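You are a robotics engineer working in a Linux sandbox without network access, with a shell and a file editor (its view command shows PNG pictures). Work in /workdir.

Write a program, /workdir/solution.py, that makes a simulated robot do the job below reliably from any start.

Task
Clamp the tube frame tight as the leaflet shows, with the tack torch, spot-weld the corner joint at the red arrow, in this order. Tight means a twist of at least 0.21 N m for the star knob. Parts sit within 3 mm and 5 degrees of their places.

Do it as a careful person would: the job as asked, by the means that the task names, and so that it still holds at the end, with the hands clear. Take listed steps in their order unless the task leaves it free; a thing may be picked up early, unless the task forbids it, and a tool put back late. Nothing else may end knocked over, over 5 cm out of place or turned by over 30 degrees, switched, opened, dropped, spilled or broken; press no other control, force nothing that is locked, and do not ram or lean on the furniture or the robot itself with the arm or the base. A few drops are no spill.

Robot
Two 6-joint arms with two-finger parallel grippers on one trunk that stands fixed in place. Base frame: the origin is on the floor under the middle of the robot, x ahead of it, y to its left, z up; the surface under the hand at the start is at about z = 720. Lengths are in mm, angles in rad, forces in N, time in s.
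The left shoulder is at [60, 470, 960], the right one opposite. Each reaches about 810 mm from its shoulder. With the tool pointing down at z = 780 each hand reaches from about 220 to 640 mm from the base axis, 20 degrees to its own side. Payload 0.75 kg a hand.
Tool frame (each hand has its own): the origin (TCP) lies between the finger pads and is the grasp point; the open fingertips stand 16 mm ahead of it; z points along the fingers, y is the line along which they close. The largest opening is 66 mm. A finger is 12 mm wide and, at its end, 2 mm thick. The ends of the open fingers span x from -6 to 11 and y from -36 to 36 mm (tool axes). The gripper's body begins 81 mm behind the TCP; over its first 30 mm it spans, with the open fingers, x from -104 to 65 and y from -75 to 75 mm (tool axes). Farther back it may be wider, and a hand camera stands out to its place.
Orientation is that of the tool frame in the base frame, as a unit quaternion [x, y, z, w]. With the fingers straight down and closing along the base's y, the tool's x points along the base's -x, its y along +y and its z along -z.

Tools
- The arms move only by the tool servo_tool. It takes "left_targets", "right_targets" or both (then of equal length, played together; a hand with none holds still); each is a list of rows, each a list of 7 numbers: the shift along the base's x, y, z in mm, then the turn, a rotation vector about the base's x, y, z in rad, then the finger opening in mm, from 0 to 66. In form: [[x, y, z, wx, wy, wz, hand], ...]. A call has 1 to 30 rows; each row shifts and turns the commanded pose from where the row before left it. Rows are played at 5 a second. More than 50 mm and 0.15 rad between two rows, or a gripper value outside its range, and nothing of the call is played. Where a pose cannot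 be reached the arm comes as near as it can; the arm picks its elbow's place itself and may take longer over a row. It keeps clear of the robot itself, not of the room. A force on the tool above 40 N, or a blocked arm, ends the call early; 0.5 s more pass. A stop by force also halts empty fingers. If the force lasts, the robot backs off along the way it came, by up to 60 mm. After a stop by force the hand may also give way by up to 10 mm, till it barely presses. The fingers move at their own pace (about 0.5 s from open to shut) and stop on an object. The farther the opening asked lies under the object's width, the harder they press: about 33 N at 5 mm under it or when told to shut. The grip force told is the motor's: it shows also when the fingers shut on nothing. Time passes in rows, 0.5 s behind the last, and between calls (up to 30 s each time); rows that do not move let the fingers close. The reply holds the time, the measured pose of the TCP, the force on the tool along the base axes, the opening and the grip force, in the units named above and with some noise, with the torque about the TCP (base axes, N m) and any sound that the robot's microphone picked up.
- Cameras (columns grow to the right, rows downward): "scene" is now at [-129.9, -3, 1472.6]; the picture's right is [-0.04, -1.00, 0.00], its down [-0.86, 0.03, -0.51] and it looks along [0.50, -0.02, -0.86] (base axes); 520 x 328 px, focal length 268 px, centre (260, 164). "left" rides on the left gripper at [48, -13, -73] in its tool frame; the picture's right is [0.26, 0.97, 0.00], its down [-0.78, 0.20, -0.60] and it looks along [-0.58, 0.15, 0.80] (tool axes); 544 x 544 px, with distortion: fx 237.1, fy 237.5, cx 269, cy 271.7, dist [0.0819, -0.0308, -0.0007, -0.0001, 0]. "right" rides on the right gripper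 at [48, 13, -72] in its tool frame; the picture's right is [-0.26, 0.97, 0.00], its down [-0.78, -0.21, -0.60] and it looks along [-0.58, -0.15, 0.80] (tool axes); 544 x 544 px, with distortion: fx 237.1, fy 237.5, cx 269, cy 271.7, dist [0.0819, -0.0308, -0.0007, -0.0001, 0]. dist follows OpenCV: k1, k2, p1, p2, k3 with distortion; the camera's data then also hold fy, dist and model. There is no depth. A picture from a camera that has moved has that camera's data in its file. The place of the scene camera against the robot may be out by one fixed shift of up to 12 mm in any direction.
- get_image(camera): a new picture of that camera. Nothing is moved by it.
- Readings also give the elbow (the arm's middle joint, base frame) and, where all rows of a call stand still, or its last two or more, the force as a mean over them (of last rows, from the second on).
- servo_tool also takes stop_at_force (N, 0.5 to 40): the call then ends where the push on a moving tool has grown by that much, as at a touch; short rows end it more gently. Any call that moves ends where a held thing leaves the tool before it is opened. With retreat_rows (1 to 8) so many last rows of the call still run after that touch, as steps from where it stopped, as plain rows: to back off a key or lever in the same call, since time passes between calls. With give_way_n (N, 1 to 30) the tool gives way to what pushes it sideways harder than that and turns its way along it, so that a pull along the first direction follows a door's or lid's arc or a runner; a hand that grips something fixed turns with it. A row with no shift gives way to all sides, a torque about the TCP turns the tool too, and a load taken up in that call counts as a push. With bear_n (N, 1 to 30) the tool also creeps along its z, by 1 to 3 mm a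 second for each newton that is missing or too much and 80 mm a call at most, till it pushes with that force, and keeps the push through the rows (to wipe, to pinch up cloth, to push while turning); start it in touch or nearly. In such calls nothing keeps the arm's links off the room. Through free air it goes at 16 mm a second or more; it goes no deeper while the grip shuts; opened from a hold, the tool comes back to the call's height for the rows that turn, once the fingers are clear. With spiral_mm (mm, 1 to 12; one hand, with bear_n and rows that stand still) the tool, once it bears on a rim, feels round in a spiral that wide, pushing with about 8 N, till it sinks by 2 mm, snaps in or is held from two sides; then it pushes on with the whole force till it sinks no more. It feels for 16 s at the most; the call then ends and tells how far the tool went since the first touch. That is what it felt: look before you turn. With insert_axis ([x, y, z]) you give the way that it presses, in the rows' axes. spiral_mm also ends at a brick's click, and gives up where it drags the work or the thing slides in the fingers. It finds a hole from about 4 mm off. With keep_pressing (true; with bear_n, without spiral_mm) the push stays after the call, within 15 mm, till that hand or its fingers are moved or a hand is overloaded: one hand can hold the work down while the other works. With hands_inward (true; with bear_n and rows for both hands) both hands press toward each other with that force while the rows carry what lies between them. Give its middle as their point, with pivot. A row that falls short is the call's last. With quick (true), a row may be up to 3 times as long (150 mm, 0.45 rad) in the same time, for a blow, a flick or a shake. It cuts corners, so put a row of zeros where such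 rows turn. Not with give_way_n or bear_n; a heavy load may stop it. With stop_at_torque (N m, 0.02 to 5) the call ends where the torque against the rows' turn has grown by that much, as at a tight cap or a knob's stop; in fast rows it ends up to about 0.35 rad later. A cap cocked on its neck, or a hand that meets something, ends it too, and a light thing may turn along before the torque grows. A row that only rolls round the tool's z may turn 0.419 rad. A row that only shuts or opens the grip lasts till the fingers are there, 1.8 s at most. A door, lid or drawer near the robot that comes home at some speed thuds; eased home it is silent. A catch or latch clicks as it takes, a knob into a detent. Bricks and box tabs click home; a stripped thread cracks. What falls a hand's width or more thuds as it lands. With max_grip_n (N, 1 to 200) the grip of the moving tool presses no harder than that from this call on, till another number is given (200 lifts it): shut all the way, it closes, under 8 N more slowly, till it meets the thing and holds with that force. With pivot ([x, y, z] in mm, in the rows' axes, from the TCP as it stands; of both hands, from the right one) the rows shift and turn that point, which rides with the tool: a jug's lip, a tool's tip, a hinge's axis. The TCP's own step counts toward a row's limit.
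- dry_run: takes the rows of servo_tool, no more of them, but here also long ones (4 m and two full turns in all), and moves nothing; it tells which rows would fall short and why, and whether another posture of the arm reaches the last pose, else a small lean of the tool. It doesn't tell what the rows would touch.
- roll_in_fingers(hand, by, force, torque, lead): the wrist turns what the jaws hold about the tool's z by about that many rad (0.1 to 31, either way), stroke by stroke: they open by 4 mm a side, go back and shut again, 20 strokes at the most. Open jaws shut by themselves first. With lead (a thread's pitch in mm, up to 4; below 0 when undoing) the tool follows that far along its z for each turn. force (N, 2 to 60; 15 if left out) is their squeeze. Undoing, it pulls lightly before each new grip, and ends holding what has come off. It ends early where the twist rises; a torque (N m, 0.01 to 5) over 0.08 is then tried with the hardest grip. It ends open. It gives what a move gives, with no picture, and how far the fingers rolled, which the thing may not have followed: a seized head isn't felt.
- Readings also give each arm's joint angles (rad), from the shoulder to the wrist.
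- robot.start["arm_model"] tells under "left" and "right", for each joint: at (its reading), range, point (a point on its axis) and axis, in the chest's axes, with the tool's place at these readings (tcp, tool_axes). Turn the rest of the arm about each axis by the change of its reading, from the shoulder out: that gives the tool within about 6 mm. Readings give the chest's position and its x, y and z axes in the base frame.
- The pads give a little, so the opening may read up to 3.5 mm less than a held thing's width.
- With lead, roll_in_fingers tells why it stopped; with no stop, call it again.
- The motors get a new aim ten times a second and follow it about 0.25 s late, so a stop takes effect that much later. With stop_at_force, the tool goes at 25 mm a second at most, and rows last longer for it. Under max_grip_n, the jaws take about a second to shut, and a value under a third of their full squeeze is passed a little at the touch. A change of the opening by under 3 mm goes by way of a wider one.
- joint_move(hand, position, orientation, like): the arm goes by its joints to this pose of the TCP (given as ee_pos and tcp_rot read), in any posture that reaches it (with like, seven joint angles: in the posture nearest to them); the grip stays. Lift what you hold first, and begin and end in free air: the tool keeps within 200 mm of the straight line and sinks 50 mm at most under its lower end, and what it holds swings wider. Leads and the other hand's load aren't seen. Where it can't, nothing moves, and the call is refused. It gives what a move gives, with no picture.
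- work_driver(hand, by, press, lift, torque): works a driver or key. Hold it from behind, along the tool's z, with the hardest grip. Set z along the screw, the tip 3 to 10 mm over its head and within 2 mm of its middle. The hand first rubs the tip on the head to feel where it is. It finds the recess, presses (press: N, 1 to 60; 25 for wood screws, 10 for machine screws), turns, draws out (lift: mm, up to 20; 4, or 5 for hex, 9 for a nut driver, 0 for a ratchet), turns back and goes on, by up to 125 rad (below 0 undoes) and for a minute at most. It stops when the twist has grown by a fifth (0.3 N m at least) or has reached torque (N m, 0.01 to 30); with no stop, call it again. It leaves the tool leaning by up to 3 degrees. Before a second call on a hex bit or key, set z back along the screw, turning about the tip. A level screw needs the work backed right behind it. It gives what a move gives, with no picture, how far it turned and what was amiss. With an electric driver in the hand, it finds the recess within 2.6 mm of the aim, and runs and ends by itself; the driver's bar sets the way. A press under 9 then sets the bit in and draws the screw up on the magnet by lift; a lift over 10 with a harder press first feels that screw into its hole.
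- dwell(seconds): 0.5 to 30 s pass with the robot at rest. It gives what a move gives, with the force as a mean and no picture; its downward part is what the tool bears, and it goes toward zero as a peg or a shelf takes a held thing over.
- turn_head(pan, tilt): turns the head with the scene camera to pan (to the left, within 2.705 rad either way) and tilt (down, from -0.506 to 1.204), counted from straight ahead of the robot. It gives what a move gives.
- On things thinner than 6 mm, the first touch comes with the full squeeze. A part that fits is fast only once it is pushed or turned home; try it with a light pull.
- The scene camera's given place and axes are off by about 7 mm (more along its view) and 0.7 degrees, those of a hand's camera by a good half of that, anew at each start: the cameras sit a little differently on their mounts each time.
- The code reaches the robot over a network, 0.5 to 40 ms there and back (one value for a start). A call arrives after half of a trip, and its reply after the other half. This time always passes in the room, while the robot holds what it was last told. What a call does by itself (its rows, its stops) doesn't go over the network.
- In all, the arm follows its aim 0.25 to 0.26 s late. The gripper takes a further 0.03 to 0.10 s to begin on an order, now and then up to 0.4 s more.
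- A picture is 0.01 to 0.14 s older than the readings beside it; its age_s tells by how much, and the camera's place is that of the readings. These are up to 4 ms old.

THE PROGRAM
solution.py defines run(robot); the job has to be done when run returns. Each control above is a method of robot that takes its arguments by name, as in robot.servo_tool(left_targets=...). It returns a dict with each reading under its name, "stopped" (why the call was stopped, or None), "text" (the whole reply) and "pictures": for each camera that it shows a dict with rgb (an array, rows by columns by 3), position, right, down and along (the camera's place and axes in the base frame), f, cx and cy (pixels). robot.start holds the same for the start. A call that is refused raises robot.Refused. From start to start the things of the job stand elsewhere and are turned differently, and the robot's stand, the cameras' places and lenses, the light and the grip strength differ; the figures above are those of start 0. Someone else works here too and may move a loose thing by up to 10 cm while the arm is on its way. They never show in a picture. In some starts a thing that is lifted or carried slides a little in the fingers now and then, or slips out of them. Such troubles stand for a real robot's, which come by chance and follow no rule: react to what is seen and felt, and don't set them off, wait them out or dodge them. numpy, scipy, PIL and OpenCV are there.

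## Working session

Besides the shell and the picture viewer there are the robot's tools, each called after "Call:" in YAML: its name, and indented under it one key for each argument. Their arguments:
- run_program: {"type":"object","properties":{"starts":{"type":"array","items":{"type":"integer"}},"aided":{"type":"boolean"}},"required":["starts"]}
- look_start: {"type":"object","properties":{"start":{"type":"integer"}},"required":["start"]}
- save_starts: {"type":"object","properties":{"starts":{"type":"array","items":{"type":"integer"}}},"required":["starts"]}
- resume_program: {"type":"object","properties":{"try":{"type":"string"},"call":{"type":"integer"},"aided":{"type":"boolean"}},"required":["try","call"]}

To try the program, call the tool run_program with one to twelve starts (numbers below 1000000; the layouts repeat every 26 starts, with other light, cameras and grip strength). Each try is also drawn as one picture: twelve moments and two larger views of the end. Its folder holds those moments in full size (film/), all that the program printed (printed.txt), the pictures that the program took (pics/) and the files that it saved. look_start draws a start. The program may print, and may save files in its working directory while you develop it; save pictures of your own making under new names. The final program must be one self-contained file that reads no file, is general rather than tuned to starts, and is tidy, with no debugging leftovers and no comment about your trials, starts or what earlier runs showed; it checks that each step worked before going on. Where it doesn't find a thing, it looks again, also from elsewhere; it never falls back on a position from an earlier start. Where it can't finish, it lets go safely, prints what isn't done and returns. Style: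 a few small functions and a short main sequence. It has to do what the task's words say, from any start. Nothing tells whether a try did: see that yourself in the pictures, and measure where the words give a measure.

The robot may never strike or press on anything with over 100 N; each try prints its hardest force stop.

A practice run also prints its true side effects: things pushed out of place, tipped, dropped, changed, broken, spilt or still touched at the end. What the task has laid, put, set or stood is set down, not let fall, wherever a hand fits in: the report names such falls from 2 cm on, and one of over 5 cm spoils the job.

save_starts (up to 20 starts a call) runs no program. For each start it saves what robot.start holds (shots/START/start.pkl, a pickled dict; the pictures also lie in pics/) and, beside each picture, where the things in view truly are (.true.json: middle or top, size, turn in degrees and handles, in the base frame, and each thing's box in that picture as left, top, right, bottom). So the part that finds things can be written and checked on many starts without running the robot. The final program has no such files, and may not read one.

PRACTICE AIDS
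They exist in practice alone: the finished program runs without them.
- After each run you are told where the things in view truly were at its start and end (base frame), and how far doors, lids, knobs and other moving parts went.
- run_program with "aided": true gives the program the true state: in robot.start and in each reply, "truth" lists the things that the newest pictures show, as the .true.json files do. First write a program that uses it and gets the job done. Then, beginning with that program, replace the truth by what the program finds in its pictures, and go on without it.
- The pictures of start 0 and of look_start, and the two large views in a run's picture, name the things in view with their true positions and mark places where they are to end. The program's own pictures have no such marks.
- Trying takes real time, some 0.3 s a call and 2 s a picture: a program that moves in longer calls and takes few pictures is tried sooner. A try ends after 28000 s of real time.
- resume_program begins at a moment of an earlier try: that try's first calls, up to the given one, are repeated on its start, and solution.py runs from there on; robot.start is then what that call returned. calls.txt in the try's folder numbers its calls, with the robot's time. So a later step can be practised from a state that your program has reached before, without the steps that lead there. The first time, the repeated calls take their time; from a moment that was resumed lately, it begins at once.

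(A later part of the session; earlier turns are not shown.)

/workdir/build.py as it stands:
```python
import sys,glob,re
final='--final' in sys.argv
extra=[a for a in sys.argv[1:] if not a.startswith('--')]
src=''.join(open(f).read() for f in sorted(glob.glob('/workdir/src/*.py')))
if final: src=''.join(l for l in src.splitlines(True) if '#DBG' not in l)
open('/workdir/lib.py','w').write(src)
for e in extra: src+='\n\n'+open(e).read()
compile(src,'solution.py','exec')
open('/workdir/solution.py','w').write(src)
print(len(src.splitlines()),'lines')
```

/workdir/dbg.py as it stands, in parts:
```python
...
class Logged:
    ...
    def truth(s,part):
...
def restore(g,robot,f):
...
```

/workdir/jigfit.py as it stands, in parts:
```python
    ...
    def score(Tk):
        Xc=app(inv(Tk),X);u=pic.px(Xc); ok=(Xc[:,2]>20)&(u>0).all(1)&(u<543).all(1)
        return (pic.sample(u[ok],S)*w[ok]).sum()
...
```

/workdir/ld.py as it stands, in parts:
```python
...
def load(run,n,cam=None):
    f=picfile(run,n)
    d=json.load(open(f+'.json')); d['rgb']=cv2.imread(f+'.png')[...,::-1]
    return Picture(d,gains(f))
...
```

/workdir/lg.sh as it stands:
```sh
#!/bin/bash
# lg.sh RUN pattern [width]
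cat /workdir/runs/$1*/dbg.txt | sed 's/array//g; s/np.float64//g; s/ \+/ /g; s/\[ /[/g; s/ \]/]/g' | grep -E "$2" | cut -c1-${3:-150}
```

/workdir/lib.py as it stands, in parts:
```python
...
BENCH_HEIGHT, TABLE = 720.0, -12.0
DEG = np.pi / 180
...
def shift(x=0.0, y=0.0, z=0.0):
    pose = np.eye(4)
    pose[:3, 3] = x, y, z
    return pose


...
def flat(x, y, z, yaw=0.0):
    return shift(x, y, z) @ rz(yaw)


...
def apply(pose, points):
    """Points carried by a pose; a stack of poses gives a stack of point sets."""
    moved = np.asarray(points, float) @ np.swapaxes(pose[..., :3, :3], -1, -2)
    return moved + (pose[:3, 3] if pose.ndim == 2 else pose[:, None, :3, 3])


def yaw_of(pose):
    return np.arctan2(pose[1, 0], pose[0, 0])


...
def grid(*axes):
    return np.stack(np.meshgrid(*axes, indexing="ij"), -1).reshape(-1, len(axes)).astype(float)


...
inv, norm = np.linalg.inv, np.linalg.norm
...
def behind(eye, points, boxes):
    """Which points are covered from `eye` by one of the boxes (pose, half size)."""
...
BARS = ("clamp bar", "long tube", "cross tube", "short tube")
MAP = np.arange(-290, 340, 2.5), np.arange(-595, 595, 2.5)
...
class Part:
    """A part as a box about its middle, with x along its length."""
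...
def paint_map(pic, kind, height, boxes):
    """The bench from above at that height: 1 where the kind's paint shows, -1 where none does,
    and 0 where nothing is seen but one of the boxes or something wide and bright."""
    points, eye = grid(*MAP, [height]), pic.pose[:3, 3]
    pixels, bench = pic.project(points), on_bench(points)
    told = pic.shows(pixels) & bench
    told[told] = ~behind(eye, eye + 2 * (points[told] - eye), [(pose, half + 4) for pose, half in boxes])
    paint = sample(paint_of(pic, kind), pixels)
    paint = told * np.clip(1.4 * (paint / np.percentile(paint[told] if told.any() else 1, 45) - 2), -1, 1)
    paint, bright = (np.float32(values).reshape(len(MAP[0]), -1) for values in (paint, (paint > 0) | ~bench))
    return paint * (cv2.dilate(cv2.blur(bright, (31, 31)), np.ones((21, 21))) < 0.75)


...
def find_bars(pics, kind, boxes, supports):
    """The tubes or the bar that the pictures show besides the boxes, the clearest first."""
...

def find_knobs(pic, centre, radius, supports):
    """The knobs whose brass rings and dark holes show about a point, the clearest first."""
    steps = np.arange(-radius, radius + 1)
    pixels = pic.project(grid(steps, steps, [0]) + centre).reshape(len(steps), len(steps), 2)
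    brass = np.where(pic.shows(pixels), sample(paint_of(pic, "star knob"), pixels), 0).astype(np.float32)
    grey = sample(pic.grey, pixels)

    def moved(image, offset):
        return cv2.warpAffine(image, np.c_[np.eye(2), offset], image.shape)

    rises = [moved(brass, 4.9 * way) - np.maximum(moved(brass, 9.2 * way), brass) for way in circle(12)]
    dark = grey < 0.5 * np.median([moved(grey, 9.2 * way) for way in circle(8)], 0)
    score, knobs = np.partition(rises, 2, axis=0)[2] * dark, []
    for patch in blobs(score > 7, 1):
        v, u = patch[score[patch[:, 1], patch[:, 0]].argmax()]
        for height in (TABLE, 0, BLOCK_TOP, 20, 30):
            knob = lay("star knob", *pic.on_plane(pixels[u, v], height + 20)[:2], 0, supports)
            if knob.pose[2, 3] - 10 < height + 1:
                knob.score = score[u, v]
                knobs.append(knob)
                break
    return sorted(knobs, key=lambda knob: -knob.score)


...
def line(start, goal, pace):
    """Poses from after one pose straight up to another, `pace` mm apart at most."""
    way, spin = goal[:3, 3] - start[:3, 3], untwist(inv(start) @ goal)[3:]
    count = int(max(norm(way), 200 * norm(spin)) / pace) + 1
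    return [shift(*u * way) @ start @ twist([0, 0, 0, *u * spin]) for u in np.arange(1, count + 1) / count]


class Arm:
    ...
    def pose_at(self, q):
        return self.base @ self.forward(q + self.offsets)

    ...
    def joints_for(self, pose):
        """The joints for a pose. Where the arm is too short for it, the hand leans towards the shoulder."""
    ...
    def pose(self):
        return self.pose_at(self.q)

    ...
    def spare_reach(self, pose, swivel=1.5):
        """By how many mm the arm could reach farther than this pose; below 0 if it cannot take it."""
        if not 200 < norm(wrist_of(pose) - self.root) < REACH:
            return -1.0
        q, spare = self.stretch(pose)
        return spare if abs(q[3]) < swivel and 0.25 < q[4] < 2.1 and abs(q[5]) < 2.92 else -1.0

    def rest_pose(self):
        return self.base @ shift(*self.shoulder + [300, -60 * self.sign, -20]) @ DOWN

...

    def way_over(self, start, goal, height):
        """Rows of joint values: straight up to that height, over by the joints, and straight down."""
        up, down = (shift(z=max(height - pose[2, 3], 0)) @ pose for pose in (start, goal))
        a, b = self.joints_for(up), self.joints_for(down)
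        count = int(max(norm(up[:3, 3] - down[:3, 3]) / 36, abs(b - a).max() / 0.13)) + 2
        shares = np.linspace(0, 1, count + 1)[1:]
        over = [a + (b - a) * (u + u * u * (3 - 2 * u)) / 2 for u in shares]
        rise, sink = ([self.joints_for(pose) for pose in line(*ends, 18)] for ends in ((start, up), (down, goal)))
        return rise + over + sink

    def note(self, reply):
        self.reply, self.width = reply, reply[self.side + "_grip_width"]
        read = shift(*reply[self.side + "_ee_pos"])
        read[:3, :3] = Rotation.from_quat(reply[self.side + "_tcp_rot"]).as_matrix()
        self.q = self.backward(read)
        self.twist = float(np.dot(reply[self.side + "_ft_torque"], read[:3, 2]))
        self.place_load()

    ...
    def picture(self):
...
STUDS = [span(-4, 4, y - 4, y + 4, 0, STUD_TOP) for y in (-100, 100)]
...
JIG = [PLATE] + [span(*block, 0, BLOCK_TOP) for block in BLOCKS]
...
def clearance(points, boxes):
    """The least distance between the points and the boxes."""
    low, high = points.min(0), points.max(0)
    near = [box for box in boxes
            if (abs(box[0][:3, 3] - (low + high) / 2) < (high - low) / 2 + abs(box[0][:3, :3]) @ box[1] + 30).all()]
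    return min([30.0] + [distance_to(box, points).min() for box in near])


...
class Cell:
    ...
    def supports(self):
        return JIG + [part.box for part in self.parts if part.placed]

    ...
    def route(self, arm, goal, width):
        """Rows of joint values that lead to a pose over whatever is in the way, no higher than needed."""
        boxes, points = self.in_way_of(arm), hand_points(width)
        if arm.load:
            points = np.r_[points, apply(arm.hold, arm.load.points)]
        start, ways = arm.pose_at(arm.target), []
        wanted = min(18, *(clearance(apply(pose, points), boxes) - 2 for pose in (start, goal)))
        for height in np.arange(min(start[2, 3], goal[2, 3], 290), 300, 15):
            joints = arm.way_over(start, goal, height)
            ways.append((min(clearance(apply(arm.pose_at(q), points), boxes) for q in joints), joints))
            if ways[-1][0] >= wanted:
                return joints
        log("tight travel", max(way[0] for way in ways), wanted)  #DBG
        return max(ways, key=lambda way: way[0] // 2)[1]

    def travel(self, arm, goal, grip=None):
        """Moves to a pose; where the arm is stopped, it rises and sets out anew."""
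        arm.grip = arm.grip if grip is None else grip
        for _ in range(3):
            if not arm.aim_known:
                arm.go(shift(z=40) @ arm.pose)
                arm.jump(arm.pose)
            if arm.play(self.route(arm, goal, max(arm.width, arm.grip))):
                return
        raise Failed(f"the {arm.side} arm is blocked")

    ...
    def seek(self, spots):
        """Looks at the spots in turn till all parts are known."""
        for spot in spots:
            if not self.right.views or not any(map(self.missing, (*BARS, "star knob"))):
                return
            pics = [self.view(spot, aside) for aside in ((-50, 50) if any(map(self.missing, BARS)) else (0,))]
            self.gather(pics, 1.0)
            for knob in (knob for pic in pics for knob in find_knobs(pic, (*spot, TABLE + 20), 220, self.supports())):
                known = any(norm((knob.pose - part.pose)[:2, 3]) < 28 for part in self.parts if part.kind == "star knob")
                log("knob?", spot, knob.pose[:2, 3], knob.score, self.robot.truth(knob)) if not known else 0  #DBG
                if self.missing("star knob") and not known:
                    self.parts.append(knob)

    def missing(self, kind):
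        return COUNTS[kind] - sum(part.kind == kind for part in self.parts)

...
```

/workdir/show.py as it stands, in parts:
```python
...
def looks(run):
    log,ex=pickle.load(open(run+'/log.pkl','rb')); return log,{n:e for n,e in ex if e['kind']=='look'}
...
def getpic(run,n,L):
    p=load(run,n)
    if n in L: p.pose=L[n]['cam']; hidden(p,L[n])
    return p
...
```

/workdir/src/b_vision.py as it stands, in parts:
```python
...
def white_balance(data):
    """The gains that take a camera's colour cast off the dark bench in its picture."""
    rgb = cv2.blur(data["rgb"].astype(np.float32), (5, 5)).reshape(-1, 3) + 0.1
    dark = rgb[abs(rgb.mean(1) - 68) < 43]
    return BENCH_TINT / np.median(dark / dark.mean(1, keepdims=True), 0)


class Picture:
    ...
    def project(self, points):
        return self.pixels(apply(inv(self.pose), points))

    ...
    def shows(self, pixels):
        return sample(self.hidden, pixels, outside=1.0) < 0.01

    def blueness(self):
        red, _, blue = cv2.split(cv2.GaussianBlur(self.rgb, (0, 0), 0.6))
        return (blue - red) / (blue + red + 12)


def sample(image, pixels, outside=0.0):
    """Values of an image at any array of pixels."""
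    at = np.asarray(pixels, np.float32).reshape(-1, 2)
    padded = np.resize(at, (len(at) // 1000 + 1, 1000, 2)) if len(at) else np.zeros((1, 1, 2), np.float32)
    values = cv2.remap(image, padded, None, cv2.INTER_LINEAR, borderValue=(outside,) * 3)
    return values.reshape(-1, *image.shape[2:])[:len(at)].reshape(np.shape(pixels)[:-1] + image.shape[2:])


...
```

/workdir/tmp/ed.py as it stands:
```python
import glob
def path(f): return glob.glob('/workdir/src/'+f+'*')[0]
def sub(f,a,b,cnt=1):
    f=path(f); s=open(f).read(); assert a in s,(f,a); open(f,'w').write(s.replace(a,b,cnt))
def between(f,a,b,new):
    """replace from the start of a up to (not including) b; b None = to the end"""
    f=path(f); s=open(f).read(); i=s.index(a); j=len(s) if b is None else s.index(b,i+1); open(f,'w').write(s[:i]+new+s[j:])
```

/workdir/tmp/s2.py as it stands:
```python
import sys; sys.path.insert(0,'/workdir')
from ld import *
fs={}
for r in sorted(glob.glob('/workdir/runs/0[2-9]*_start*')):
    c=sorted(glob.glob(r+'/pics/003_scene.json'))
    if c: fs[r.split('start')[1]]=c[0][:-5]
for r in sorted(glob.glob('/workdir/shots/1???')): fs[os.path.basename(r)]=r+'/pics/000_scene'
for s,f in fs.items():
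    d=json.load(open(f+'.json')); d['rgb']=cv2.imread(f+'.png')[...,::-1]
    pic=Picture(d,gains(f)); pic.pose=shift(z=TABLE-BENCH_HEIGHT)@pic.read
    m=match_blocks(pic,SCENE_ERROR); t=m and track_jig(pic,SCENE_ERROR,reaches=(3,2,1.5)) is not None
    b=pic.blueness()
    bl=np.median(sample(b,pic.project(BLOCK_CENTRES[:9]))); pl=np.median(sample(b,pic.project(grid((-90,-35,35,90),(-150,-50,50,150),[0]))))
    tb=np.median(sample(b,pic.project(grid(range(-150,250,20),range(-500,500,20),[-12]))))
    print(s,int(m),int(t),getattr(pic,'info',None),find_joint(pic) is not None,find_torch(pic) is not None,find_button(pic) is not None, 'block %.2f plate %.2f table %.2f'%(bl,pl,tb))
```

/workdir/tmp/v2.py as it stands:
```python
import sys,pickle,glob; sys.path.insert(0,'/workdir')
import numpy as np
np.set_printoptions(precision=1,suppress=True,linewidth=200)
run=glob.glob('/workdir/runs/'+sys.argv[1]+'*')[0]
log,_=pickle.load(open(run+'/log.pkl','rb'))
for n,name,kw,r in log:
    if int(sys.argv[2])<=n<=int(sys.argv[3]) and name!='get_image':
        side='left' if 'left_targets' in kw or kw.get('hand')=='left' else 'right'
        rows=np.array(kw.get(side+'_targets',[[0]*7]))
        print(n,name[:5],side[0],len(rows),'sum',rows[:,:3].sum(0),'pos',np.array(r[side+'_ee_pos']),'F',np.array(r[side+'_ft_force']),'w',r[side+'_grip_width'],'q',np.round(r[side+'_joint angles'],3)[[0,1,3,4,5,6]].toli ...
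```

```bash
cd /workdir && cat > tmp/tl.py <<'E'
import sys,pickle,glob,numpy as np
run=glob.glob('/workdir/runs/'+sys.argv[1])[0]; name=sys.argv[2]; a,b=int(sys.argv[3]),int(sys.argv[4])
log,ex=pickle.load(open(run+'/log.pkl','rb')); last=None
J=np.array(list(map(float,sys.argv[5].split(',')))+[732])
for n,nm,kw,rep in log:
    if a<=n<=b and rep.get('truth'):
        c=sorted((tuple((np.array(t['centre'])-J).round().astype(int).tolist()),t['yaw'],t.get('tilt')) for t in rep['truth'] if t['name']==name)
        if c!=last: print(n,nm,c)
        last=c
E
python3 tmp/tl.py 056_start105 'cross tube' 400 470 415,-10; python3 tmp/tl.py 056_start105 'clamp bar' 420 470 415,-10; ./lg.sh 056_start105 '^\[(42[1-9]|4[3-5][0-9]) ' 190; python3 tmp/v2.py 056_start105 428 445
```

```text
400 servo_tool [((1, -150, 10), 180.0, 0), ((1, -50, 10), 0.0, 0), ((1, 50, 10), 0.0, 0), ((1, 150, 10), 0.0, 0)]
431 servo_tool [((0, 149, 11), 0.0, 7), ((1, -150, 10), 180.0, 0), ((1, -50, 10), 0.0, 0), ((1, 50, 10), 0.0, 0)]
432 servo_tool [((-6, 277, 0), 0.0, 178), ((1, -150, 10), 180.0, 0), ((1, -50, 10), 0.0, 0), ((1, 50, 10), 0.0, 0)]
433 joint_move [((-6, 278, -2), 0.0, 180), ((1, -150, 10), 180.0, 0), ((1, -50, 10), 0.0, 0), ((1, 50, 10), 0.0, 0)]
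443 servo_tool [((-6, 278, -2), 0.0, 180), ((1, -150, 10), -180.0, 0), ((1, -50, 10), 0.0, 0), ((1, 50, 10), 0.0, 0)]
444 servo_tool [((-6, 278, -2), 0.0, 180), ((1, -150, 10), 180.0, 0), ((1, -50, 10), 0.0, 0), ((1, 50, 10), 0.0, 0)]
420 get_image [((95, 459, -7), -7.0, 0)]
429 servo_tool [((93, 459, 19), -7.0, 0)]
431 servo_tool [((118, 189, 42), 7.0, 7)]
432 servo_tool [((117, 183, 86), 49.0, 24)]
433 joint_move [((117, 183, 87), 49.0, 24)]
434 servo_tool [((12, 20, 53), 87.0, 13)]
436 servo_tool [((5, 15, 45), 82.0, 8)]
438 servo_tool [((4, 14, 47), 82.0, 10)]
439 servo_tool [((3, 13, 45), 81.0, 8)]
441 servo_tool [((2, 12, 36), 81.0, 5)]
443 servo_tool [((2, 13, 26), 80.0, 4)]
444 servo_tool [((1, 13, 26), 80.0, 3)]
445 servo_tool [((0, 14, 26), 79.0, 3)]
448 servo_tool [((-2, 14, 25), 78.0, 0)]
449 servo_tool [((-4, 15, 25), 76.0, 0)]
[423 700s] refind clamp bar [1. 0.97 0.97 0.94 0.94] (303, 303, 57, 57) [1.38 -1.92 -0. -0. -0. 0.11] T-err [0.23 -0.42 -0.] yaw -0.4 tilt 0/0.0
[423 700s] take ((0.7), ([0., 0., 28.]), None)
[425 702s] refind clamp bar [1. 0.97 0.97 0.94 0.94] (164, 164, 33, 33) [0.37 -0.19 0. 0. 0. 0.03] T-err [-0.12 -0.18 0.] yaw -0.3 tilt 0/0.0
[428 705s] gripped 24.5 [-0.62 0.68 -0.69] 33.3
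[430 707s] watch 0 1.0 (120, 120, 33, 33) [0.92 -0.21 0.36 0.01 -0.39 -0.02] T-err [1.27 0.6 -1.5] yaw -0.3 tilt 0/0.2
[430 707s] tight travel -2.358123500456145 12.999999999999993
[431 712s] cut short left stopped in row 17 (left hand): the arm was blocked; the commanded pose is now the measured one t: 711.6
[437 719s] steer [1.87 0.23 -2.37 1.81 -6.34 -1.49]
[438 721s] steer [0.16 -0.82 3.18 0.15 -3.5 2.61]
[439 722s] steer [-0.42 0.42 0.36 -0.43 -1.88 -0.15]
[440 724s] steer [-0.8 -0.47 0.38 -0.8 -0.66 0.28]
[441 725s] lowered [-1.96 0.02 16.05 -1.97 0.01 14.17]
[442 725s] wiggle [-1.29 0.84 14. -1.29 0.6 12.48]
[443 728s] wiggle [-1.77 0.34 4.3 -1.78 0.49 2.9]
[444 728s] press [-1.55 1.26 4.39 -1.55 0.45 3.43]
[445 730s] press [-0.83 2.86 4.79 -0.83 1.46 4.29]
[446 730s] press [-0.33 3.28 3.92 -0.34 1.44 3.36]
[453 738s] check 0.08 (474, 37, 0, 0) [0.01 3.06 3.02 -0.07 -3.9 0.96] T-err [4.42 -15. 1.99] yaw 12.8 tilt 0/0.4
[453 738s] check 0.07 (473, 33, 0, 0) [-0.21 10.18 8.88 -0.59 -4.51 3.56] T-err [1.17 -15.32 6.22] yaw 11.4 tilt 0/1.0
[453 738s] AGAIN the clamp bar is not in its seat
[459 751s] found 2 clamp bar [-3.56 14.61 24.] 1.25 False False T-err [0.44 -0.39 -1.] yaw 0.4 tilt 0/0.0
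[459 751s] survey [('tac', 62, -420, 90, -1), ('sta', -72, -483, -2, 0), ('sta', -154, -94, -2, 0), ('cla', -4, 15, 24, 76)]
[459 751s] LEG clamp bar [0. 0.] from [-4. 15. 24.] left s 0.0 lean -20.0 cost [6.1 2.19 1.13] True
428 servo l 1 sum [0. 0. 0.] pos [515.3 447.7 736.9] F [-11.8  -0.6   4.6] w 24.5 q [0.059, 0.785, 1.492, -0.026, 0.998, -0.056] 
429 servo l 6 sum [ 0.4 -0.2 44.6] pos [512.5 448.1 762.8] F [12.2  0.1 -9.8] w 24.5 q [0.059, 0.724, 1.508, -0.028, 1.045, -0.056] 
431 servo l 25 sum [-108.9 -466.3   29.8] pos [521.1 173.9 788.4] F [-5.7 10.8 -0.4] w 42.9 q [0.576, 0.855, 1.143, -0.017, 1.096, 1.412] stopped in row 17 (left hand): the arm was blocked; the commanded pose is now the measured one
432 servo l 6 sum [ 8.2 -5.1 73.2] pos [524.6 161.2 841.8] F [ 0.7 -0.7 -8.9] w 24.5 q [0.586, 0.787, 1.082, 0.0, 1.189, 1.471] 
433 joint l 1 sum [0 0 0] pos [524.5 161.  841.9] F [-0.6  0.6 -2.6] w 24.5 q [0.586, 0.787, 1.082, 0.002, 1.189, 1.471] 
434 servo l 13 sum [-114.  -177.6  -43.5] pos [423.8  -6.7 806.8] F [-5.9 16.1  1.2] w 24.6 q [0.888, 0.925, 0.955, 0.103, 1.07, 2.402] 
436 servo l 3 sum [ -8.7  -1.5 -13.8] pos [416.  -12.8 797.8] F [5.8 1.6 1.7] w 25.6 q [0.904, 0.944, 0.948, 0.106, 1.063, 2.417] 
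438 servo l 5 sum [-2.  -0.9 -0. ] pos [414.5 -14.2 800.7] F [ 7.8 -2.   2.6] w 26.0 q [0.906, 0.937, 0.953, 0.112, 1.063, 2.429] 
439 servo l 5 sum [-1.1 -0.1 -1.6] pos [413.1 -14.8 797.9] F [ 7.3 -3.8  2.5] w 26.2 q [0.908, 0.942, 0.951, 0.115, 1.061, 2.429] 
440 servo l 5 sum [-0.4  0.2 -0.1] pos [413.  -15.2 798.1] F [ 7.6 -1.9  3.8] w 26.3 q [0.908, 0.946, 0.941, 0.117, 1.072, 2.436] 
441 servo l 5 sum [ -0.3   0.3 -14.1] pos [412.3 -16.3 787.9] F [ 6.6 -2.2  6.7] w 26.5 q [0.909, 0.96, 0.951, 0.119, 1.042, 2.435] 
443 servo l 7 sum [  0.   -0.1 -12. ] pos [411.8 -16.2 776.4] F [ 7.2 -1.7  7.7] w 26.6 q [0.911, 0.976, 0.96, 0.119, 1.018, 2.433] 
444 servo l 2 sum [ 3.1 -4.1 26.2] pos [411.4 -16.  776.7] F [ 12.7 -10.1  -5.9] w 26.7 q [0.911, 0.976, 0.962, 0.12, 1.019, 2.431] 
445 servo l 1 sum [-0.8  1.3 -3.1] pos [410.2 -15.3 777.3] F [ 4.5  1.1 -3.9] w 26.8 q [0.911, 0.972, 0.967, 0.122, 1.021, 2.428] 
```

```bash
cd /workdir && grep -h "tight travel" runs/05[0-6]*/dbg.txt | awk '{printf "%s %.1f %.1f; ", $1,$5,$6}'; echo; ./lg.sh 056_start110 '.' 190 | awk '/LEG clamp/{f=1} f' | head -60
```

```text
[436 7.7 11.4; [698 9.9 12.1; [522 6.0 9.2; [574 1.7 13.0; [496 9.2 15.0; [435 -6.3 -6.2; [972 17.7 18.0; [1021 17.2 18.0; [739 18.0 18.0; [741 17.2 18.0; [779 14.4 18.0; [782 14.4 18.0; [798 17.3 18.0; [73 9.3 10.0; [67 5.3 9.4; [65 0.1 15.4; [72 8.8 18.0; [68 12.3 14.4; [384 6.4 6.6; [430 -2.4 13.0; [444 11.7 12.5; [709 11.2 15.0; [458 6.6 13.0; [502 10.8 18.0; [556 10.3 11.7; [455 10.4 18.0; 
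[492 805s] LEG clamp bar [0. 0.] from [9. 466. -7.] left s 0.0 lean -28.0 cost [6.58 0.76 1.98] True
[495 815s] refind clamp bar [0.76 0.86 0.73 0.94 0.7] (321, 321, 66, 36) [0.16 -0.24 -0. 0. -0. -0.02] T-err [0.24 -0.55 -0.] yaw 0.4 tilt 0/0.0
[495 815s] take ((0.8), ([0., 0., 28.]), None)
[497 817s] refind clamp bar [1. 0.97 0.97 0.94 -0.04] (181, 173, 57, 1) [-0.63 0.23 0. -0. 0. 0.03] T-err [-0.4 -0.36 -0.] yaw 0.4 tilt 0/0.0
[505 825s] gripped 24.6 [-0.56 -0.26 1.75] 32.7
[507 826s] watch 0 1.0 (110, 110, 24, 24) [-0.31 -0.31 -0.09 -0. -0.39 -0.19] T-err [-0.07 -0.98 0.34] yaw -0.0 tilt 0/0.2
[509 833s] watch 0 1.0 (111, 111, 24, 24) [0.19 0. -0.27 -0. -0.15 -0.] T-err [0.4 -0.83 -0.08] yaw -0.2 tilt 1/1.2
[511 834s] watch 0 1.0 (111, 111, 24, 24) [0.16 0. -0.24 -0. -0.13 0.] T-err [0.96 -1.42 -0.75] yaw -0.3 tilt 1/0.7
[511 834s] steer [1.64 2.83 -4.49 1.62 1.31 -1.01]
[512 836s] steer [0.14 3.15 -4.11 0.14 3.15 -5.46]
[513 837s] steer [0.7 2.37 -0.87 0.69 0.55 0.16]
[514 839s] steer [-0.98 0.33 1.73 -0.99 -0.61 0.04]
[515 840s] lowered [-0.82 -0.25 14.42 -0.82 0.24 15.05]
[516 840s] watch 0 1.0 (110, 110, 24, 24) [-0.51 0. 0.08 -0. -0.38 0.06] T-err [0.07 -1.98 -0.15] yaw 0.1 tilt 0/0.4
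[516 840s] wiggle [-0.94 -0.49 13.83 -0.95 0.31 15.88]
[517 842s] wiggle [-2.16 -1.64 6.71 -2.16 0.31 5.83]
[518 844s] cut short left stopped in row 4 (left hand): the force on the tool passed its limit at 40 N (the readings are from after the stop); the commanded pose is now the measured one t: 8
[518 844s] wiggle [-1.75 -0.5 9.36 -1.79 0.14 4.22]
[519 846s] cut short left stopped in row 6 (left hand): the force on the tool passed its limit at 40 N (the readings are from after the stop); the commanded pose is now the measured one t: 8
[519 846s] wiggle [-3.58 -1.64 11.01 -3.58 -1.6 11.21]
[520 848s] wiggle [-3.16 -0.83 9.65 -3.19 -2.34 5.5]
[521 850s] wiggle [-3.3 -1.02 15.52 -3.35 -0.36 9.45]
[522 852s] cut short left stopped in row 7 (left hand): the force on the tool passed its limit at 40 N (the readings are from after the stop); the commanded pose is now the measured one t: 8
[522 852s] wiggle [-3.47 -0.44 14.54 -3.48 -2.53 13.22]
[523 855s] wiggle [-1.85 -0.27 18.79 -1.97 -0.03 10.34]
[524 856s] cut short left stopped in row 7 (left hand): the force on the tool passed its limit at 40 N (the readings are from after the stop); the commanded pose is now the measured one t: 8
[524 856s] wiggle [-3.84 -1.04 13.33 -3.85 -2.03 11.05]
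[525 859s] wiggle [-1.5 -1.08 19.74 -1.59 -1.91 12.33]
[526 861s] wiggle [-9. -2.66 23.95 -9.08 -2.69 16.74]
[527 863s] wiggle [-2.5 -10.19 25.94 -2.64 -10.76 16.61]
[529 866s] press [-5.58 -2.12 24.44 -5.68 -1.88 16.56]
[530 866s] press [-5.03 -2.11 23.81 -5.1 -2.29 16.94]
[531 867s] press [-4.96 -2.34 24.02 -5.05 -2.2 16.57]
[540 877s] check 0.0 (110, 110, 24, 24) [0. -0. 0. 0. 0. 0.] T-err [-40. 5. 0.] yaw 0.0 tilt 180/0.0
[540 877s] check 0.03 (377, 10, 0, 0) [-6.69 -4.67 30.01 -6.87 -7.63 19.72] T-err [-33.98 -1.62 24.86] yaw -0.5 tilt 180/2.4
[540 877s] AGAIN the clamp bar is not in its seat
[618 1095s] survey [('tac', 62, -420, 90, -1), ('sta', -111, -413, -2, 0), ('sta', -69, -217, -2, 0)]
[618 1095s] AGAIN no clamp bar is within reach
[691 1303s] survey [('tac', 62, -420, 90, -1), ('sta', -111, -413, -2, 0), ('sta', -69, -217, -2, 0)]
[691 1303s] AGAIN no clamp bar is within reach
[741 1447s] knob? [-27.03 76.98] [185.97 83.98] 7.5071564 T-err [254.97 300.98 0.] yaw 16.0 tilt 0/0.0
[762 1506s] survey [('tac', 62, -420, 90, -1), ('sta', -111, -413, -2, 0), ('sta', -69, -217, -2, 0)]
[762 1506s] AGAIN no clamp bar is within reach
[833 1700s] survey [('tac', 62, -420, 90, -1), ('sta', -111, -413, -2, 0), ('sta', -69, -217, -2, 0)]
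[833 1700s] AGAIN no clamp bar is within reach
[884 1851s] knob? [-27.03 103.02] [185.97 77.02] 10.217041 T-err [254.97 294.02 0.] yaw 16.0 tilt 0/0.0
[906 1912s] survey [('tac', 62, -420, 90, -1), ('sta', -111, -413, -2, 0), ('sta', -69, -217, -2, 0)]
[906 1912s] AGAIN no clamp bar is within reach
[977 2097s] survey [('tac', 62, -420, 90, -1), ('sta', -111, -413, -2, 0), ('sta', -69, -217, -2, 0)]
[977 2097s] AGAIN no clamp bar is within reach
[1033 2260s] knob? [173.32 -20.75] [167.32 66.25] 12.9114685 T-err [236.32 283.25 0.] yaw 16.0 tilt 0/0.0
[1050 2306s] survey [('tac', 62, -420, 90, -1), ('sta', -111, -413, -2, 0), ('sta', -69, -217, -2, 0)]
[1050 2306s] AGAIN no clamp bar is within reach
[1121 2507s] survey [('tac', 62, -420, 90, -1), ('sta', -111, -413, -2, 0), ('sta', -69, -217, -2, 0)]
[1121 2507s] AGAIN no clamp bar is within reach
[1194 2720s] survey [('tac', 62, -420, 90, -1), ('sta', -111, -413, -2, 0), ('sta', -69, -217, -2, 0)]
[1194 2720s] AGAIN no clamp bar is within reach
[1194 2720s] Traceback (most recent call last):
 File "solution.py", line 1863, in job
 steps[0](cell)
```

```bash
cd /workdir && python3 tmp/tl.py 056_start110 'clamp bar' 510 545 465,-60; python3 tmp/v2.py 056_start110 514 533 | cut -c1-130; for r in runs/05[0-6]*; do echo $r $(./lg.sh ${r#runs/} '.' 190 | awk '/LEG clamp/{f=1} /LEG star/{f=0} f' | grep -E 'lowered|wiggle|cut short|press|AGAIN|LEG' | awk '{ if ($3=="LEG") printf "L(s%s,l%s) ", $(NF-7), $(NF-5); else if ($3=="cut") printf "CUT "; else if ($3=="AGAIN") printf "AGAIN "; else {gsub(/\]/,"",$NF); printf "%s%.0f ", substr($3,1,1), ($6+$NF)/2}}'); done | grep ' L'
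```

```text
510 servo_tool [((-3, 3, 48), 90.0, 1)]
512 servo_tool [((-4, 2, 45), 90.0, 0)]
513 servo_tool [((-2, 2, 50), 90.0, 0)]
514 servo_tool [((0, 1, 51), 90.0, 0)]
515 servo_tool [((0, 1, 40), 90.0, 0)]
517 servo_tool [((0, 0, 31), 90.0, 2)]
518 servo_tool [((0, 0, 32), 90.0, 2)]
519 servo_tool [((1, -1, 36), 90.0, 2)]
520 servo_tool [((1, -1, 33), 90.0, 2)]
521 servo_tool [((0, -1, 37), 90.0, 2)]
522 servo_tool [((1, -1, 39), 90.0, 2)]
523 servo_tool [((-1, 1, 40), 90.0, 2)]
524 servo_tool [((1, -1, 37), 90.0, 1)]
525 servo_tool [((1, 1, 41), 90.0, 1)]
526 servo_tool [((2, -6, 45), 90.0, 1)]
527 servo_tool [((10, 0, 46), 90.0, 2)]
528 servo_tool [((1, -3, 45), 90.0, 1)]
529 servo_tool [((1, -3, 46), 90.0, 1)]
530 servo_tool [((1, -2, 45), 90.0, 1)]
532 servo_tool [((3, -4, 50), 90.0, 1)]
533 servo_tool [((40, -5, 25), 90.0, 180)]
514 servo l 5 sum [ 0.7 -0.3  0.2] pos [463.7 -53.7 797.9] F [ 3.7 -3.8  1.8] w 24.6 q [0.815, 1.084, 0.745, 0.419, 0.946, 2.244] 
515 servo l 5 sum [  0.1   0.3 -14.5] pos [463.5 -53.7 786.8] F [-4.9  5.4  2.8] w 24.6 q [0.817, 1.103, 0.742, 0.415, 0.932, 2.24
517 servo l 7 sum [  1.8   2.  -12.4] pos [463.8 -54.3 777.9] F [ 7.4 -8.6  6.8] w 24.6 q [0.815, 1.115, 0.754, 0.429, 0.904, 2.23
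518 servo l 4 sum [ 5.3  0.7 30.6] pos [463.3 -53.6 778.3] F [-10.8  10.1  -0.5] w 24.6 q [0.815, 1.096, 0.796, 0.445, 0.869, 2.20
519 servo l 6 sum [-0.2 -8.4  3.5] pos [464.7 -55.8 782.8] F [ 4.  -3.5 -0.6] w 24.6 q [0.817, 1.117, 0.733, 0.417, 0.923, 2.239] 
520 servo l 9 sum [ 6.3  6.1 -5.6] pos [464.9 -55.1 779.1] F [  9.3 -11.8  -0.5] w 24.6 q [0.812, 1.117, 0.747, 0.443, 0.906, 2.21
521 servo l 7 sum [ -7.2 -12.3  30.8] pos [463.7 -55.1 784. ] F [ 22.7 -21.2  -8.8] w 24.6 q [0.817, 1.089, 0.789, 0.44, 0.876, 2.
522 servo l 7 sum [  9.6   5.8 -26.3] pos [464.8 -55.6 785.5] F [ 8.7 -8.2  0.8] w 24.6 q [0.813, 1.115, 0.726, 0.429, 0.934, 2.23
523 servo l 10 sum [ 1.3 -0.6 22.3] pos [463.2 -53.5 786. ] F [ 22.6 -24.5  -9. ] w 24.6 q [0.813, 1.073, 0.819, 0.452, 0.86, 2.19
524 servo l 7 sum [  2.2  -5.7 -25.9] pos [464.7 -55.9 783.8] F [ 11.8 -13.1  -1.6] w 24.6 q [0.815, 1.11, 0.744, 0.429, 0.915, 2.
525 servo l 10 sum [ 7.1  2.8 24. ] pos [464.5 -53.2 787.5] F [ 20.7 -24.2  -7.6] w 24.6 q [0.813, 1.077, 0.806, 0.447, 0.869, 2.1
526 servo l 7 sum [ -8.7  -8.9 -26. ] pos [465.6 -60.8 791.9] F [-18.2  20.5   2.8] w 24.6 q [0.82, 1.105, 0.733, 0.429, 0.908, 2.
527 servo l 7 sum [13.4  6.6 26.4] pos [473.4 -54.1 792.7] F [ 16.5 -17.   -7.8] w 24.6 q [0.803, 1.098, 0.745, 0.44, 0.902, 2.206
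528 servo l 6 sum [-12.6  -6.7  -0.2] pos [465.1 -57.1 792. ] F [ 21.9 -21.   -6. ] w 24.6 q [0.817, 1.079, 0.787, 0.442, 0.878, 2
529 servo l 4 sum [  3.4   7.9 -27.4] pos [465.  -57.3 792. ] F [-19.7  18.8   3.4] w 24.6 q [0.817, 1.086, 0.77, 0.436, 0.894, 2.
530 servo l 1 sum [-0.7  1.3 -3. ] pos [465.2 -56.8 791.9] F [-16.4  15.3   3.4] w 24.6 q [0.815, 1.087, 0.77, 0.436, 0.895, 2.22]
531 servo l 1 sum [-0.7  1.3 -3. ] pos [465.3 -56.7 791.8] F [-14.4  12.9   4.2] w 24.6 q [0.815, 1.087, 0.77, 0.44, 0.895, 2.217]
532 servo l 1 sum [  4.5 -10.2  41.6] pos [466.8 -58.3 797. ] F [-5.4  5.  -6.8] w 24.6 q [0.815, 1.086, 0.757, 0.438, 0.902, 2.21
533 servo l 1 sum [0. 0. 0.] pos [468.9 -60.  800.6] F [ 11.  -11.5  -6.8] w 33.6 q [0.815, 1.084, 0.75, 0.438, 0.895, 2.22] 
runs/050_start39 L(s0.0,l0.0) CUT
runs/050_start46 L(s-10.0,l[13.62) L(s0.0,l-10.0) l12 l13 l12 l11 l12 l11 l10 l12 l11 l12 CUT
runs/051_start32 L(s0.0,l-28.0) l14 w1 p0
runs/051_start33 L(s25.0,l-28.0) l15 w3 p3 p3 p3
runs/051_start43 L(s0.0,l[14.56) AGAIN L(s0.0,l[14.56) L(s0.0,l-10.0) l13 w3 p1
runs/052_start53 L(s0.0,l-10.0) l12 w12 w2 p2 p2 p1
runs/052_start60 L(s0.0,l-10.0) l12 w13 w1 p0
runs/052_start66 L(s0.0,l-28.0) l11 w11 w3 p0
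runs/053_start68 L(s0.0,l0.0) l11 w11 w1 p0
runs/053_start69 L(s0.0,l[14.13) L(s0.0,l0.0) l10 w10 w0 p0
runs/053_start70 L(s70.0,l-28.0) l14 w13 w10 w10 w1 p-1
runs/053_start71 L(s25.0,l-28.0) l12 w12 w3 p3 p3 p3
runs/053_start72 L(s0.0,l[13.47) L(s0.0,l0.0) l11 w11 w10 w8 w5 w-1 p-0
runs/053_start73 L(s0.0,l-10.0) l11 w11 w9 w6 w-1 p-1
runs/053_start75 L(s0.0,l-10.0) l13 w13 w10 w8 w1 p0
runs/053_start76 L(s0.0,l-10.0) l12 w12 w0 p0
runs/053_start77 L(s25.0,l-28.0) l13 w13 w2 p2 p2 p2
runs/053_start85 L(s25.0,l-28.0) l11 w11 w1 p0
runs/053_start87 L(s0.0,l[15.17) L(s0.0,l-20.0) l12 w12 w0 p-0
runs/056_start105 L(s0.0,l-10.0) CUT l15 w13 w4 p4 p5 p4 AGAIN L(s0.0,l-20.0) l18 l19 l11 w9 w5 w3 p1
runs/056_start106 L(s0.0,l-10.0) l12 w12 w0 p3 p2 p-0
runs/056_start107 L(s0.0,l-20.0) l14 w14 w1 p-0
runs/056_start108 L(s0.0,l-10.0) l13 w14 w2 p1
runs/056_start109 L(s0.0,l-20.0) l14 w14 w2 p2 p2 p3
runs/056_start110 L(s0.0,l-28.0) l15 w15 w6 CUT w7 CUT w11 w8 w12 CUT w14 w15 CUT w12 w16 w20 w21 p20 p20 p20 AGAIN AGAIN AGAIN AGAIN AGAIN AGAIN AGAIN AGAIN AGAIN AGAIN
runs/056_start114 L(s0.0,l-20.0) l12 w12 w2 p3 p3 p4
runs/056_start115 L(s0.0,l-10.0) l10 w10 w-0 p1
runs/056_start116 L(s0.0,l-10.0) l14 w14 w2 p2 p3 p3
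runs/056_start118 L(s0.0,l-28.0) CUT AGAIN L(s0.0,l-28.0) AGAIN L(s0.0,l-28.0) l12 w12 w6 w7 w1 p0
runs/056_start120 L(s0.0,l0.0) l12 w12 w0 p1
```

```bash
cd /workdir/tmp && cat > e2.py <<'E'
from ed import *
sub('b_','''    """The gains that take a camera's colour cast off the dark bench in its picture."""
    rgb = cv2.blur(data["rgb"].astype(np.float32), (5, 5)).reshape(-1, 3) + 0.1
''','''    """The gains that take a camera's colour cast off the dark bench in the middle of its picture."""
    rgb = cv2.blur(data["rgb"].astype(np.float32), (5, 5))[90:-70, 90:-90].reshape(-1, 3) + 0.1
''')
sub('c_','''    and 0 where nothing is seen but one of the boxes or something wide and bright."""
    points, eye = grid(*MAP, [height]), pic.pose[:3, 3]
''','''    and 0 where nothing is seen but one of the boxes or something wide and bright.
    The bar's paint also stands out from the boxes behind it."""
    points, eye, depth = grid(*MAP, [height]), pic.pose[:3, 3], 0.85 if kind == "clamp bar" else 2
''')
sub('c_','eye + 2 * (points[told] - eye)','eye + depth * (points[told] - eye)')
E
python3 e2.py; cd ..; python3 build.py; python3 tmp/s2.py | awk '{print $1,$2,$3,$5,$6,$8,$9,$10,$12,$14,$16}' | sort -k10 -g | (head -3; tail -4); cat > tmp/s3.py <<'E'
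import sys; sys.path.insert(0,'/workdir')
from show import *
rows={k:[] for k in ('left','right')}
for r in sorted(glob.glob('/workdir/runs/05[0-6]_start*')):
    if not os.path.exists(r+'/log.pkl'): continue
    s=r.split('start')[1]
    log,L=looks(r)
    for cam in ('left','right'):
        ns=[n for n in L if L[n]['side']==cam and L[n]['info'] and L[n]['info'][0]>300][:4]
        v=[]
        for n in ns:
            p=getpic(r,n,L); b=p.blueness()
            px=p.project(grid((-125,125),range(-180,181,20),[0])); pl=np.median(sample(b,px)[p.shows(px)])
            v.append(pl)
        if v: rows[cam].append(np.median(v))
for k,v in rows.items(): print(k,len(v),np.mean(v),np.std(v),np.min(v),np.max(v))
E
python3 tmp/s3.py
cat > tmp/s4.py <<'E'
import sys; sys.path.insert(0,'/workdir')
from show import *
run='/workdir/runs/056_start110'; log,L=looks(run)
ns=[n for n in sorted(L) if 540<n<700]
for a,b in zip(ns[::2],ns[1::2]):
    pics=[getpic(run,n,L) for n in (a,b)]
    parts=[Part(k,p) for k,p in L[b]['parts'] if k!='clamp bar']
    boxes=STUDS+[x for p in parts for x in p.boxes]; sup=JIG+[p.box for p in parts if p.kind in BARS]
    f=find_bars(pics,'clamp bar',boxes,sup)
    print(a,b,pics[0].pose[:3,3].round(),[(p.pose[:3,3].round(1),round(yaw_of(p.pose)/DEG),round(p.score,2)) for p in f])
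E
python3 tmp/s4.py
```

```text
1888 lines
0 1 1 650, np.float64(0.98), True True True 0.28 -0.09 -0.14
1009 1 1 612, np.float64(0.92), True True True 0.27 -0.09 -0.14
1015 1 1 645, np.float64(0.97), True True True 0.27 -0.09 -0.14
left 30 -0.063290805 0.010212565 -0.087459184 -0.031543285
right 42 -0.054092884 0.008661939 -0.08395443 -0.032834675
544 546 [ -28. -105.  204.] [(array([39.7, -5.2, 23.4]), 90, np.float64(1.89))]
548 550 [-31. -43. 207.] [(array([39.7, -5.5, 23.5]), 90, np.float64(2.02))]
552 554 [ -53. -234.  208.] [(array([39.6, -5.2, 24. ]), 90, np.float64(1.5))]
556 558 [-177. -129.  207.] [(array([40. , -5.3, 24. ]), 90, np.float64(1.39))]
560 562 [  70. -198.  209.] [(array([39.3, -5.3, 25.2]), 90, np.float64(1.92))]
564 566 [-201. -295.  211.] [(array([40.2, -5. , 24. ]), 90, np.float64(1.77))]
569 571 [-18. 219. 201.] []
573 575 [-231.  244.  203.] [(array([39.9, -5.9, 24. ]), 90, np.float64(1.75))]
578 580 [ 102. -327.  209.] []
582 584 [-150. -392.  208.] []
586 588 [ -14. -404.  210.] []
590 592 [-185. -433.  209.] []
595 597 [ -6. 361. 203.] []
599 601 [-223.  379.  204.] []
604 606 [ 114. -476.  210.] []
608 610 [-199. -547.  209.] []
612 614 [ -15. -572.  208.] []
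616 618 [-184. -590.  209.] []
622 624 [-149. -387.  206.] []
626 628 [-174. -511.  213.] []
630 632 [  16. -358.  206.] []
634 636 [  14. -534.  213.] []
638 640 [ 111. -432.  211.] []
642 644 [  98. -289.  211.] []
646 648 [-171. -241.  209.] [(array([39.5, -5.1, 24.3]), 90, np.float64(1.86))]
650 652 [-121. -351.  207.] []
654 656 [-164. -555.  211.] []
658 660 [-153.  -77.  205.] [(array([39.3, -5.2, 24.5]), 90, np.float64(1.2))]
662 664 [ -31. -184.  207.] [(array([39.2, -5.4, 24.4]), 90, np.float64(1.63))]
667 669 [-100.  118.  198.] [(array([39.1, -5.4, 24.3]), 90, np.float64(1.63))]
672 674 [  58. -176.  205.] [(array([39.2, -5.2, 24.2]), 90, np.float64(1.95))]
677 679 [-204.  282.  201.] []
681 683 [  9. 257. 204.] []
685 687 [-190.  415.  202.] []
689 691 [ 26. 403. 200.] []
695 697 [-196. -421.  213.] []
```

```bash
cd /workdir/tmp && cat > e3.py <<'E'
from ed import *
between('d_','    def way_over(','    def note(','''    def way_over(self, start, goal, height, bow):
        """Rows of joint values: straight up to that height, over by the joints, and straight down.
        In its middle the way is drawn `bow` mm towards the robot."""
        up, down = (shift(z=max(height - pose[2, 3], 0)) @ pose for pose in (start, goal))
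        a, b = self.joints_for(up), self.joints_for(down)
        count = int(max(norm(up[:3, 3] - down[:3, 3]) / 36, abs(b - a).max() / 0.13) + bow / 25) + 2
        shares = np.linspace(0, 1, count + 1)[1:]
        shares = (shares + shares ** 2 * (3 - 2 * shares)) / 2
        over = [a + (b - a) * u for u in shares]
        if bow:
            over = [self.joints_for(shift(x=-bow * np.sin(np.pi * u)) @ self.pose_at(q)) for q, u in zip(over, shares)]
        rise, sink = ([self.joints_for(pose) for pose in line(*ends, 18)] for ends in ((start, up), (down, goal)))
        return rise + over + sink

''')
between('f_','        for height in np.arange(min(start[2, 3], goal','    def travel(','''        for bow, height in itertools.product((0, 40, 80), np.arange(min(start[2, 3], goal[2, 3], 290), 300, 15)):
            joints = arm.way_over(start, goal, height, bow)
            lacking = np.maximum([wanted - clearance(apply(arm.pose_at(q), points), boxes) for q in joints], 0)
            ways.append(((lacking ** 3).sum() + (height + bow) / 10, joints))
            if not lacking.any():
                log("bowed", bow, height) if bow else 0  #DBG
                return joints
        log("tight travel", min(way[0] for way in ways), wanted, [round(clearance(apply(arm.pose_at(q), points), boxes)) for q in min(ways, key=lambda way: way[0])[1]])  #DBG
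        return min(ways, key=lambda way: way[0])[1]

''')
between('f_','            for knob in (knob for pic in pics for knob','    def missing(','''            for knob in (knob for pic in pics for knob in find_knobs(pic, spot, self.supports(), self.fixtures)):
                known = any(norm((knob.pose - part.pose)[:2, 3]) < 28 for part in self.parts if part.kind == "star knob")
                log("knob?", spot, knob.pose[:2, 3], knob.score, self.robot.truth(knob)) if not known else 0  #DBG
                if self.missing("star knob") and not known:
                    self.parts.append(knob)

''')
sub('c_','''def find_knobs(pic, centre, radius, supports):
    """The knobs whose brass rings and dark holes show about a point, the clearest first."""
    steps = np.arange(-radius, radius + 1)
    pixels = pic.project(grid(steps, steps, [0]) + centre).reshape(len(steps), len(steps), 2)
''','''def find_knobs(pic, spot, supports, boxes):
    """The knobs whose brass rings and dark holes show about a spot, besides the boxes; the clearest first."""
    steps = np.arange(-220, 221)
    pixels = pic.project(grid(steps, steps, [0]) + (*spot, TABLE + 20)).reshape(len(steps), len(steps), 2)
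''')
sub('c_','''                knob.score = score[u, v]
                knobs.append(knob)
                break
''','''                knob.score = score[u, v]
                knobs += [] if behind(pic.pose[:3, 3], apply(knob.pose, [(0, 0, 10)]), boxes)[0] else [knob]
                break
''')
E
python3 e3.py; cd ..; python3 build.py; cat tmp/p1.py; cat > tmp/s5.py <<'E'
import sys,time; sys.path.insert(0,'/workdir')
from show import *
import lib, dbg
run='/workdir/runs/056_start105'; log,L=looks(run)
class R:
    start={}
    def stamp(s): return ''
cell=dbg.restore(vars(lib),R(),run+'/state_420.pkl'); lib.LOG=sys.stdout
arm=cell.left; e=L[430]; bar=[p for p in cell.parts if p.kind=='clamp bar'][0]; bar.pose=e['parts'][e['load']][1]
arm.target=arm.q=arm.joints_for(e['tool']); arm.load=bar; arm.hold=inv(e['tool'])@bar.pose
cell.right.q=cell.right.joints_for(cell.right.rest_pose())
for yaw in (np.pi/2,-np.pi/2):
    goal=flat(0,0,60,yaw)@inv(arm.hold); print(arm.spare_reach(goal))
    t=time.time(); J=cell.route(arm,goal,25); print(time.time()-t,[arm.pose_at(q)[:3,3].round().tolist() for q in J[::3]])
run='/workdir/runs/056_start110'; log,L=looks(run); cell=dbg.restore(vars(lib),R(),run+'/state_492.pkl')
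print([b[0][:3,3].round() for b in cell.fixtures])
for n,spot in ((741,(-27,77)),(884,(-27,103)),(1033,(173,-21))):
  for m in (n-2,n):
    p=getpic(run,m,L)
    print(m,[[(k.pose[:3,3].round(),round(float(k.score),1)) for k in find_knobs(p,spot,cell.supports(),b)] for b in ([],cell.fixtures)])
E
python3 tmp/s5.py
```

```text
1894 lines
"""offline planner stress test"""
import sys,time; sys.path.insert(0,'/workdir'); sys.path.insert(0,'/workdir/tmp')
from s3 import *
import lib
lib.log=lambda *a:None
def make(n):
    st=pickle.load(open(f'/workdir/shots/{n}/start.pkl','rb'))
    class R: start=st
    cell=Cell(R); JJ={(465,-60):(0,6,14,19,25),(415,-10):(1,4,8,11,21,22),(465,40):(2,12,23,24),(465,-10):(3,5,10),(515,-10):(7,),(515,-60):(9,15,18),(415,40):(13,16),(515,-110):(17,),(465,-110):(20,)}
    J=np.array([*next(k for k,v in JJ.items() if n in v),732]); cell.base=shift(*-J)
    for a in cell.arms: a.base=a.fitted_base=cell.base
    tr={}
    for f in glob.glob(f'/workdir/shots/{n}/pics/*.true.json'):
        t=json.load(open(f)); t=t if isinstance(t,list) else t['things']
        for x in t: tr[(x['name'],*x['centre'])]=x
    cell.parts=[Part(t['name'],flat(*(np.array(t['centre'])-J)[:2],TABLE+SIZES[t['name']][2]/2,t['yaw']*DEG)) for t in tr.values() if t['name'] in BARS+('star knob',)]
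    torch=Part('tack torch',shift(60,-420,TORCH_HEIGHT)); cell.parts.append(torch)
    cell.fixed=GROUND+SURROUNDINGS+carried(cell.base,TRUNK); cell.fixtures=STUDS+carried(torch.pose,STAND)+carried(shift(195,65,33),BUTTON_BOX)
    return cell,J
SEATS=TUBE_SEATS+[('clamp bar',flat(0,0,25,np.pi/2)),('star knob',flat(0,100,47)),('star knob',flat(0,-100,47))]
def can_shove(cell,part,goal):
    boxes=cell.obstacles(part)
    for moved,(arm,tools) in shoves(cell.arms,part,cell.supports(),boxes):
        if plan_leg(cell.arms,moved,goal,cell.rests(moved),boxes): return (moved.pose[:2,3]-part.pose[:2,3]).round()
if __name__=='__main__':
  rng=np.random.default_rng(int(sys.argv[1]))
  for trial in range(int(sys.argv[2])):
    n=rng.integers(26); cell,J=make(n); k=rng.integers(15)
    if not any(p.kind==SEATS[k][0] for p in cell.parts): continue
    # the moved part is the last of its kind, or the one just asked for
    for kind,seat in SEATS[:k]:
        c=[p for p in cell.parts if p.kind==kind and not p.placed]
        if c: p=c[rng.integers(len(c))]; p.pose,p.placed=seat,True
    kind,goal=SEATS[k]; c=[p for p in cell.parts if p.kind==kind and not p.placed]
    if not c: continue
    part=c[rng.integers(len(c))]; old=part.pose
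    for _ in range(200):
        a=rng.uniform(0,6.28); d=rng.uniform(10,90)
        part.pose=shift(d*np.cos(a),d*np.sin(a))@old@rz(rng.normal()*.1)
        pts=apply(part.pose,part.points)
        if clearance(pts,cell.covers(part)+[PLATE]+SURROUNDINGS)>1 and pts[:,0].min()+J[0]>225 and abs(pts[:,1]).max()<600: break
    t0=time.time(); plan=plan_leg(cell.arms,part,goal,cell.rests(part),cell.obstacles(part))
    print(n,J[:2],kind,goal[:2,3],part.pose[:2,3].round(),round(yaw_of(part.pose)/DEG),'left',len(c),('ok %.0f'%plan[0].cost) if plan else ('NOPLAN',can_shove(cell,part,goal),'gap %.1f'%clearance(pts,cell.covers(part)+[PLATE])),'%.0fs'%(time.time()-t0),flush=True)
34.49918917683124
 bowed 40 91.14825256564166
0.517099142074585 [[99.0, 459.0, 46.0], [99.0, 459.0, 91.0], [98.0, 420.0, 91.0], [93.0, 360.0, 90.0], [82.0, 286.0, 89.0], [66.0, 205.0, 89.0], [47.0, 127.0, 90.0], [26.0, 62.0, 90.0], [6.0, 16.0, 91.0]]
-1.0
 tight travel 1653.6176359127182 13.0 [18, 18, 18, 18, 17, 16, 18, 22, 30, 30, 30, 30, 30, 30, 30, 30, 26, 22, 19, 17, 1]
1.4821581840515137 [[99.0, 459.0, 46.0], [99.0, 459.0, 91.0], [104.0, 399.0, 92.0], [98.0, 301.0, 92.0], [77.0, 185.0, 92.0], [45.0, 80.0, 92.0], [9.0, 9.0, 91.0]]
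[array([   0., -100.,   20.]), array([  0., 100.,  20.]), array([  61., -420.,   -9.]), array([  12., -420.,   37.]), array([ 112., -421.,   37.]), array([180.,  69.,   9.]), array([187.,  71.,  35.])]
739 [[], []]
741 [[(array([186.,  84.,  -2.]), 8.2)], []]
882 [[(array([186.,  77.,  -2.]), 10.7)], []]
884 [[], []]
1031 [[], []]
1033 [[(array([167.,  67.,  -2.]), 8.3)], []]
```

```bash
cd /workdir && cat > tmp/s6.py <<'E'
import sys,re,collections; sys.path.insert(0,'/workdir')
from show import *
tot=collections.Counter(); 
for r in sorted(glob.glob('/workdir/runs/05[236]_start*')):
    log,L=looks(r); w={}
    for l in open(r+'/dbg.txt'):
        m=re.match(r'\[(\d+) \d+s\] watch \S+ (\S+)',l)
        if m: w[int(m[1])]=float(m[2])
    miss=[]
    for n,e in L.items():
        if e['load'] is not None:
            k=e['parts'][e['load']][0]; tot[k]+=1
            if n not in w: miss.append((n,k[:3])); tot[k+' miss']+=1
    if miss: print(r[14:],miss)
print(tot)
E
python3 tmp/s6.py
```

```text
Traceback (most recent call last):
  File "/workdir/tmp/s6.py", line 8, in <module>
    if m: w[int(m[1])]=float(m[2])
                       ~~~~~^^^^^^
ValueError: could not convert string to float: '(96,'
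```

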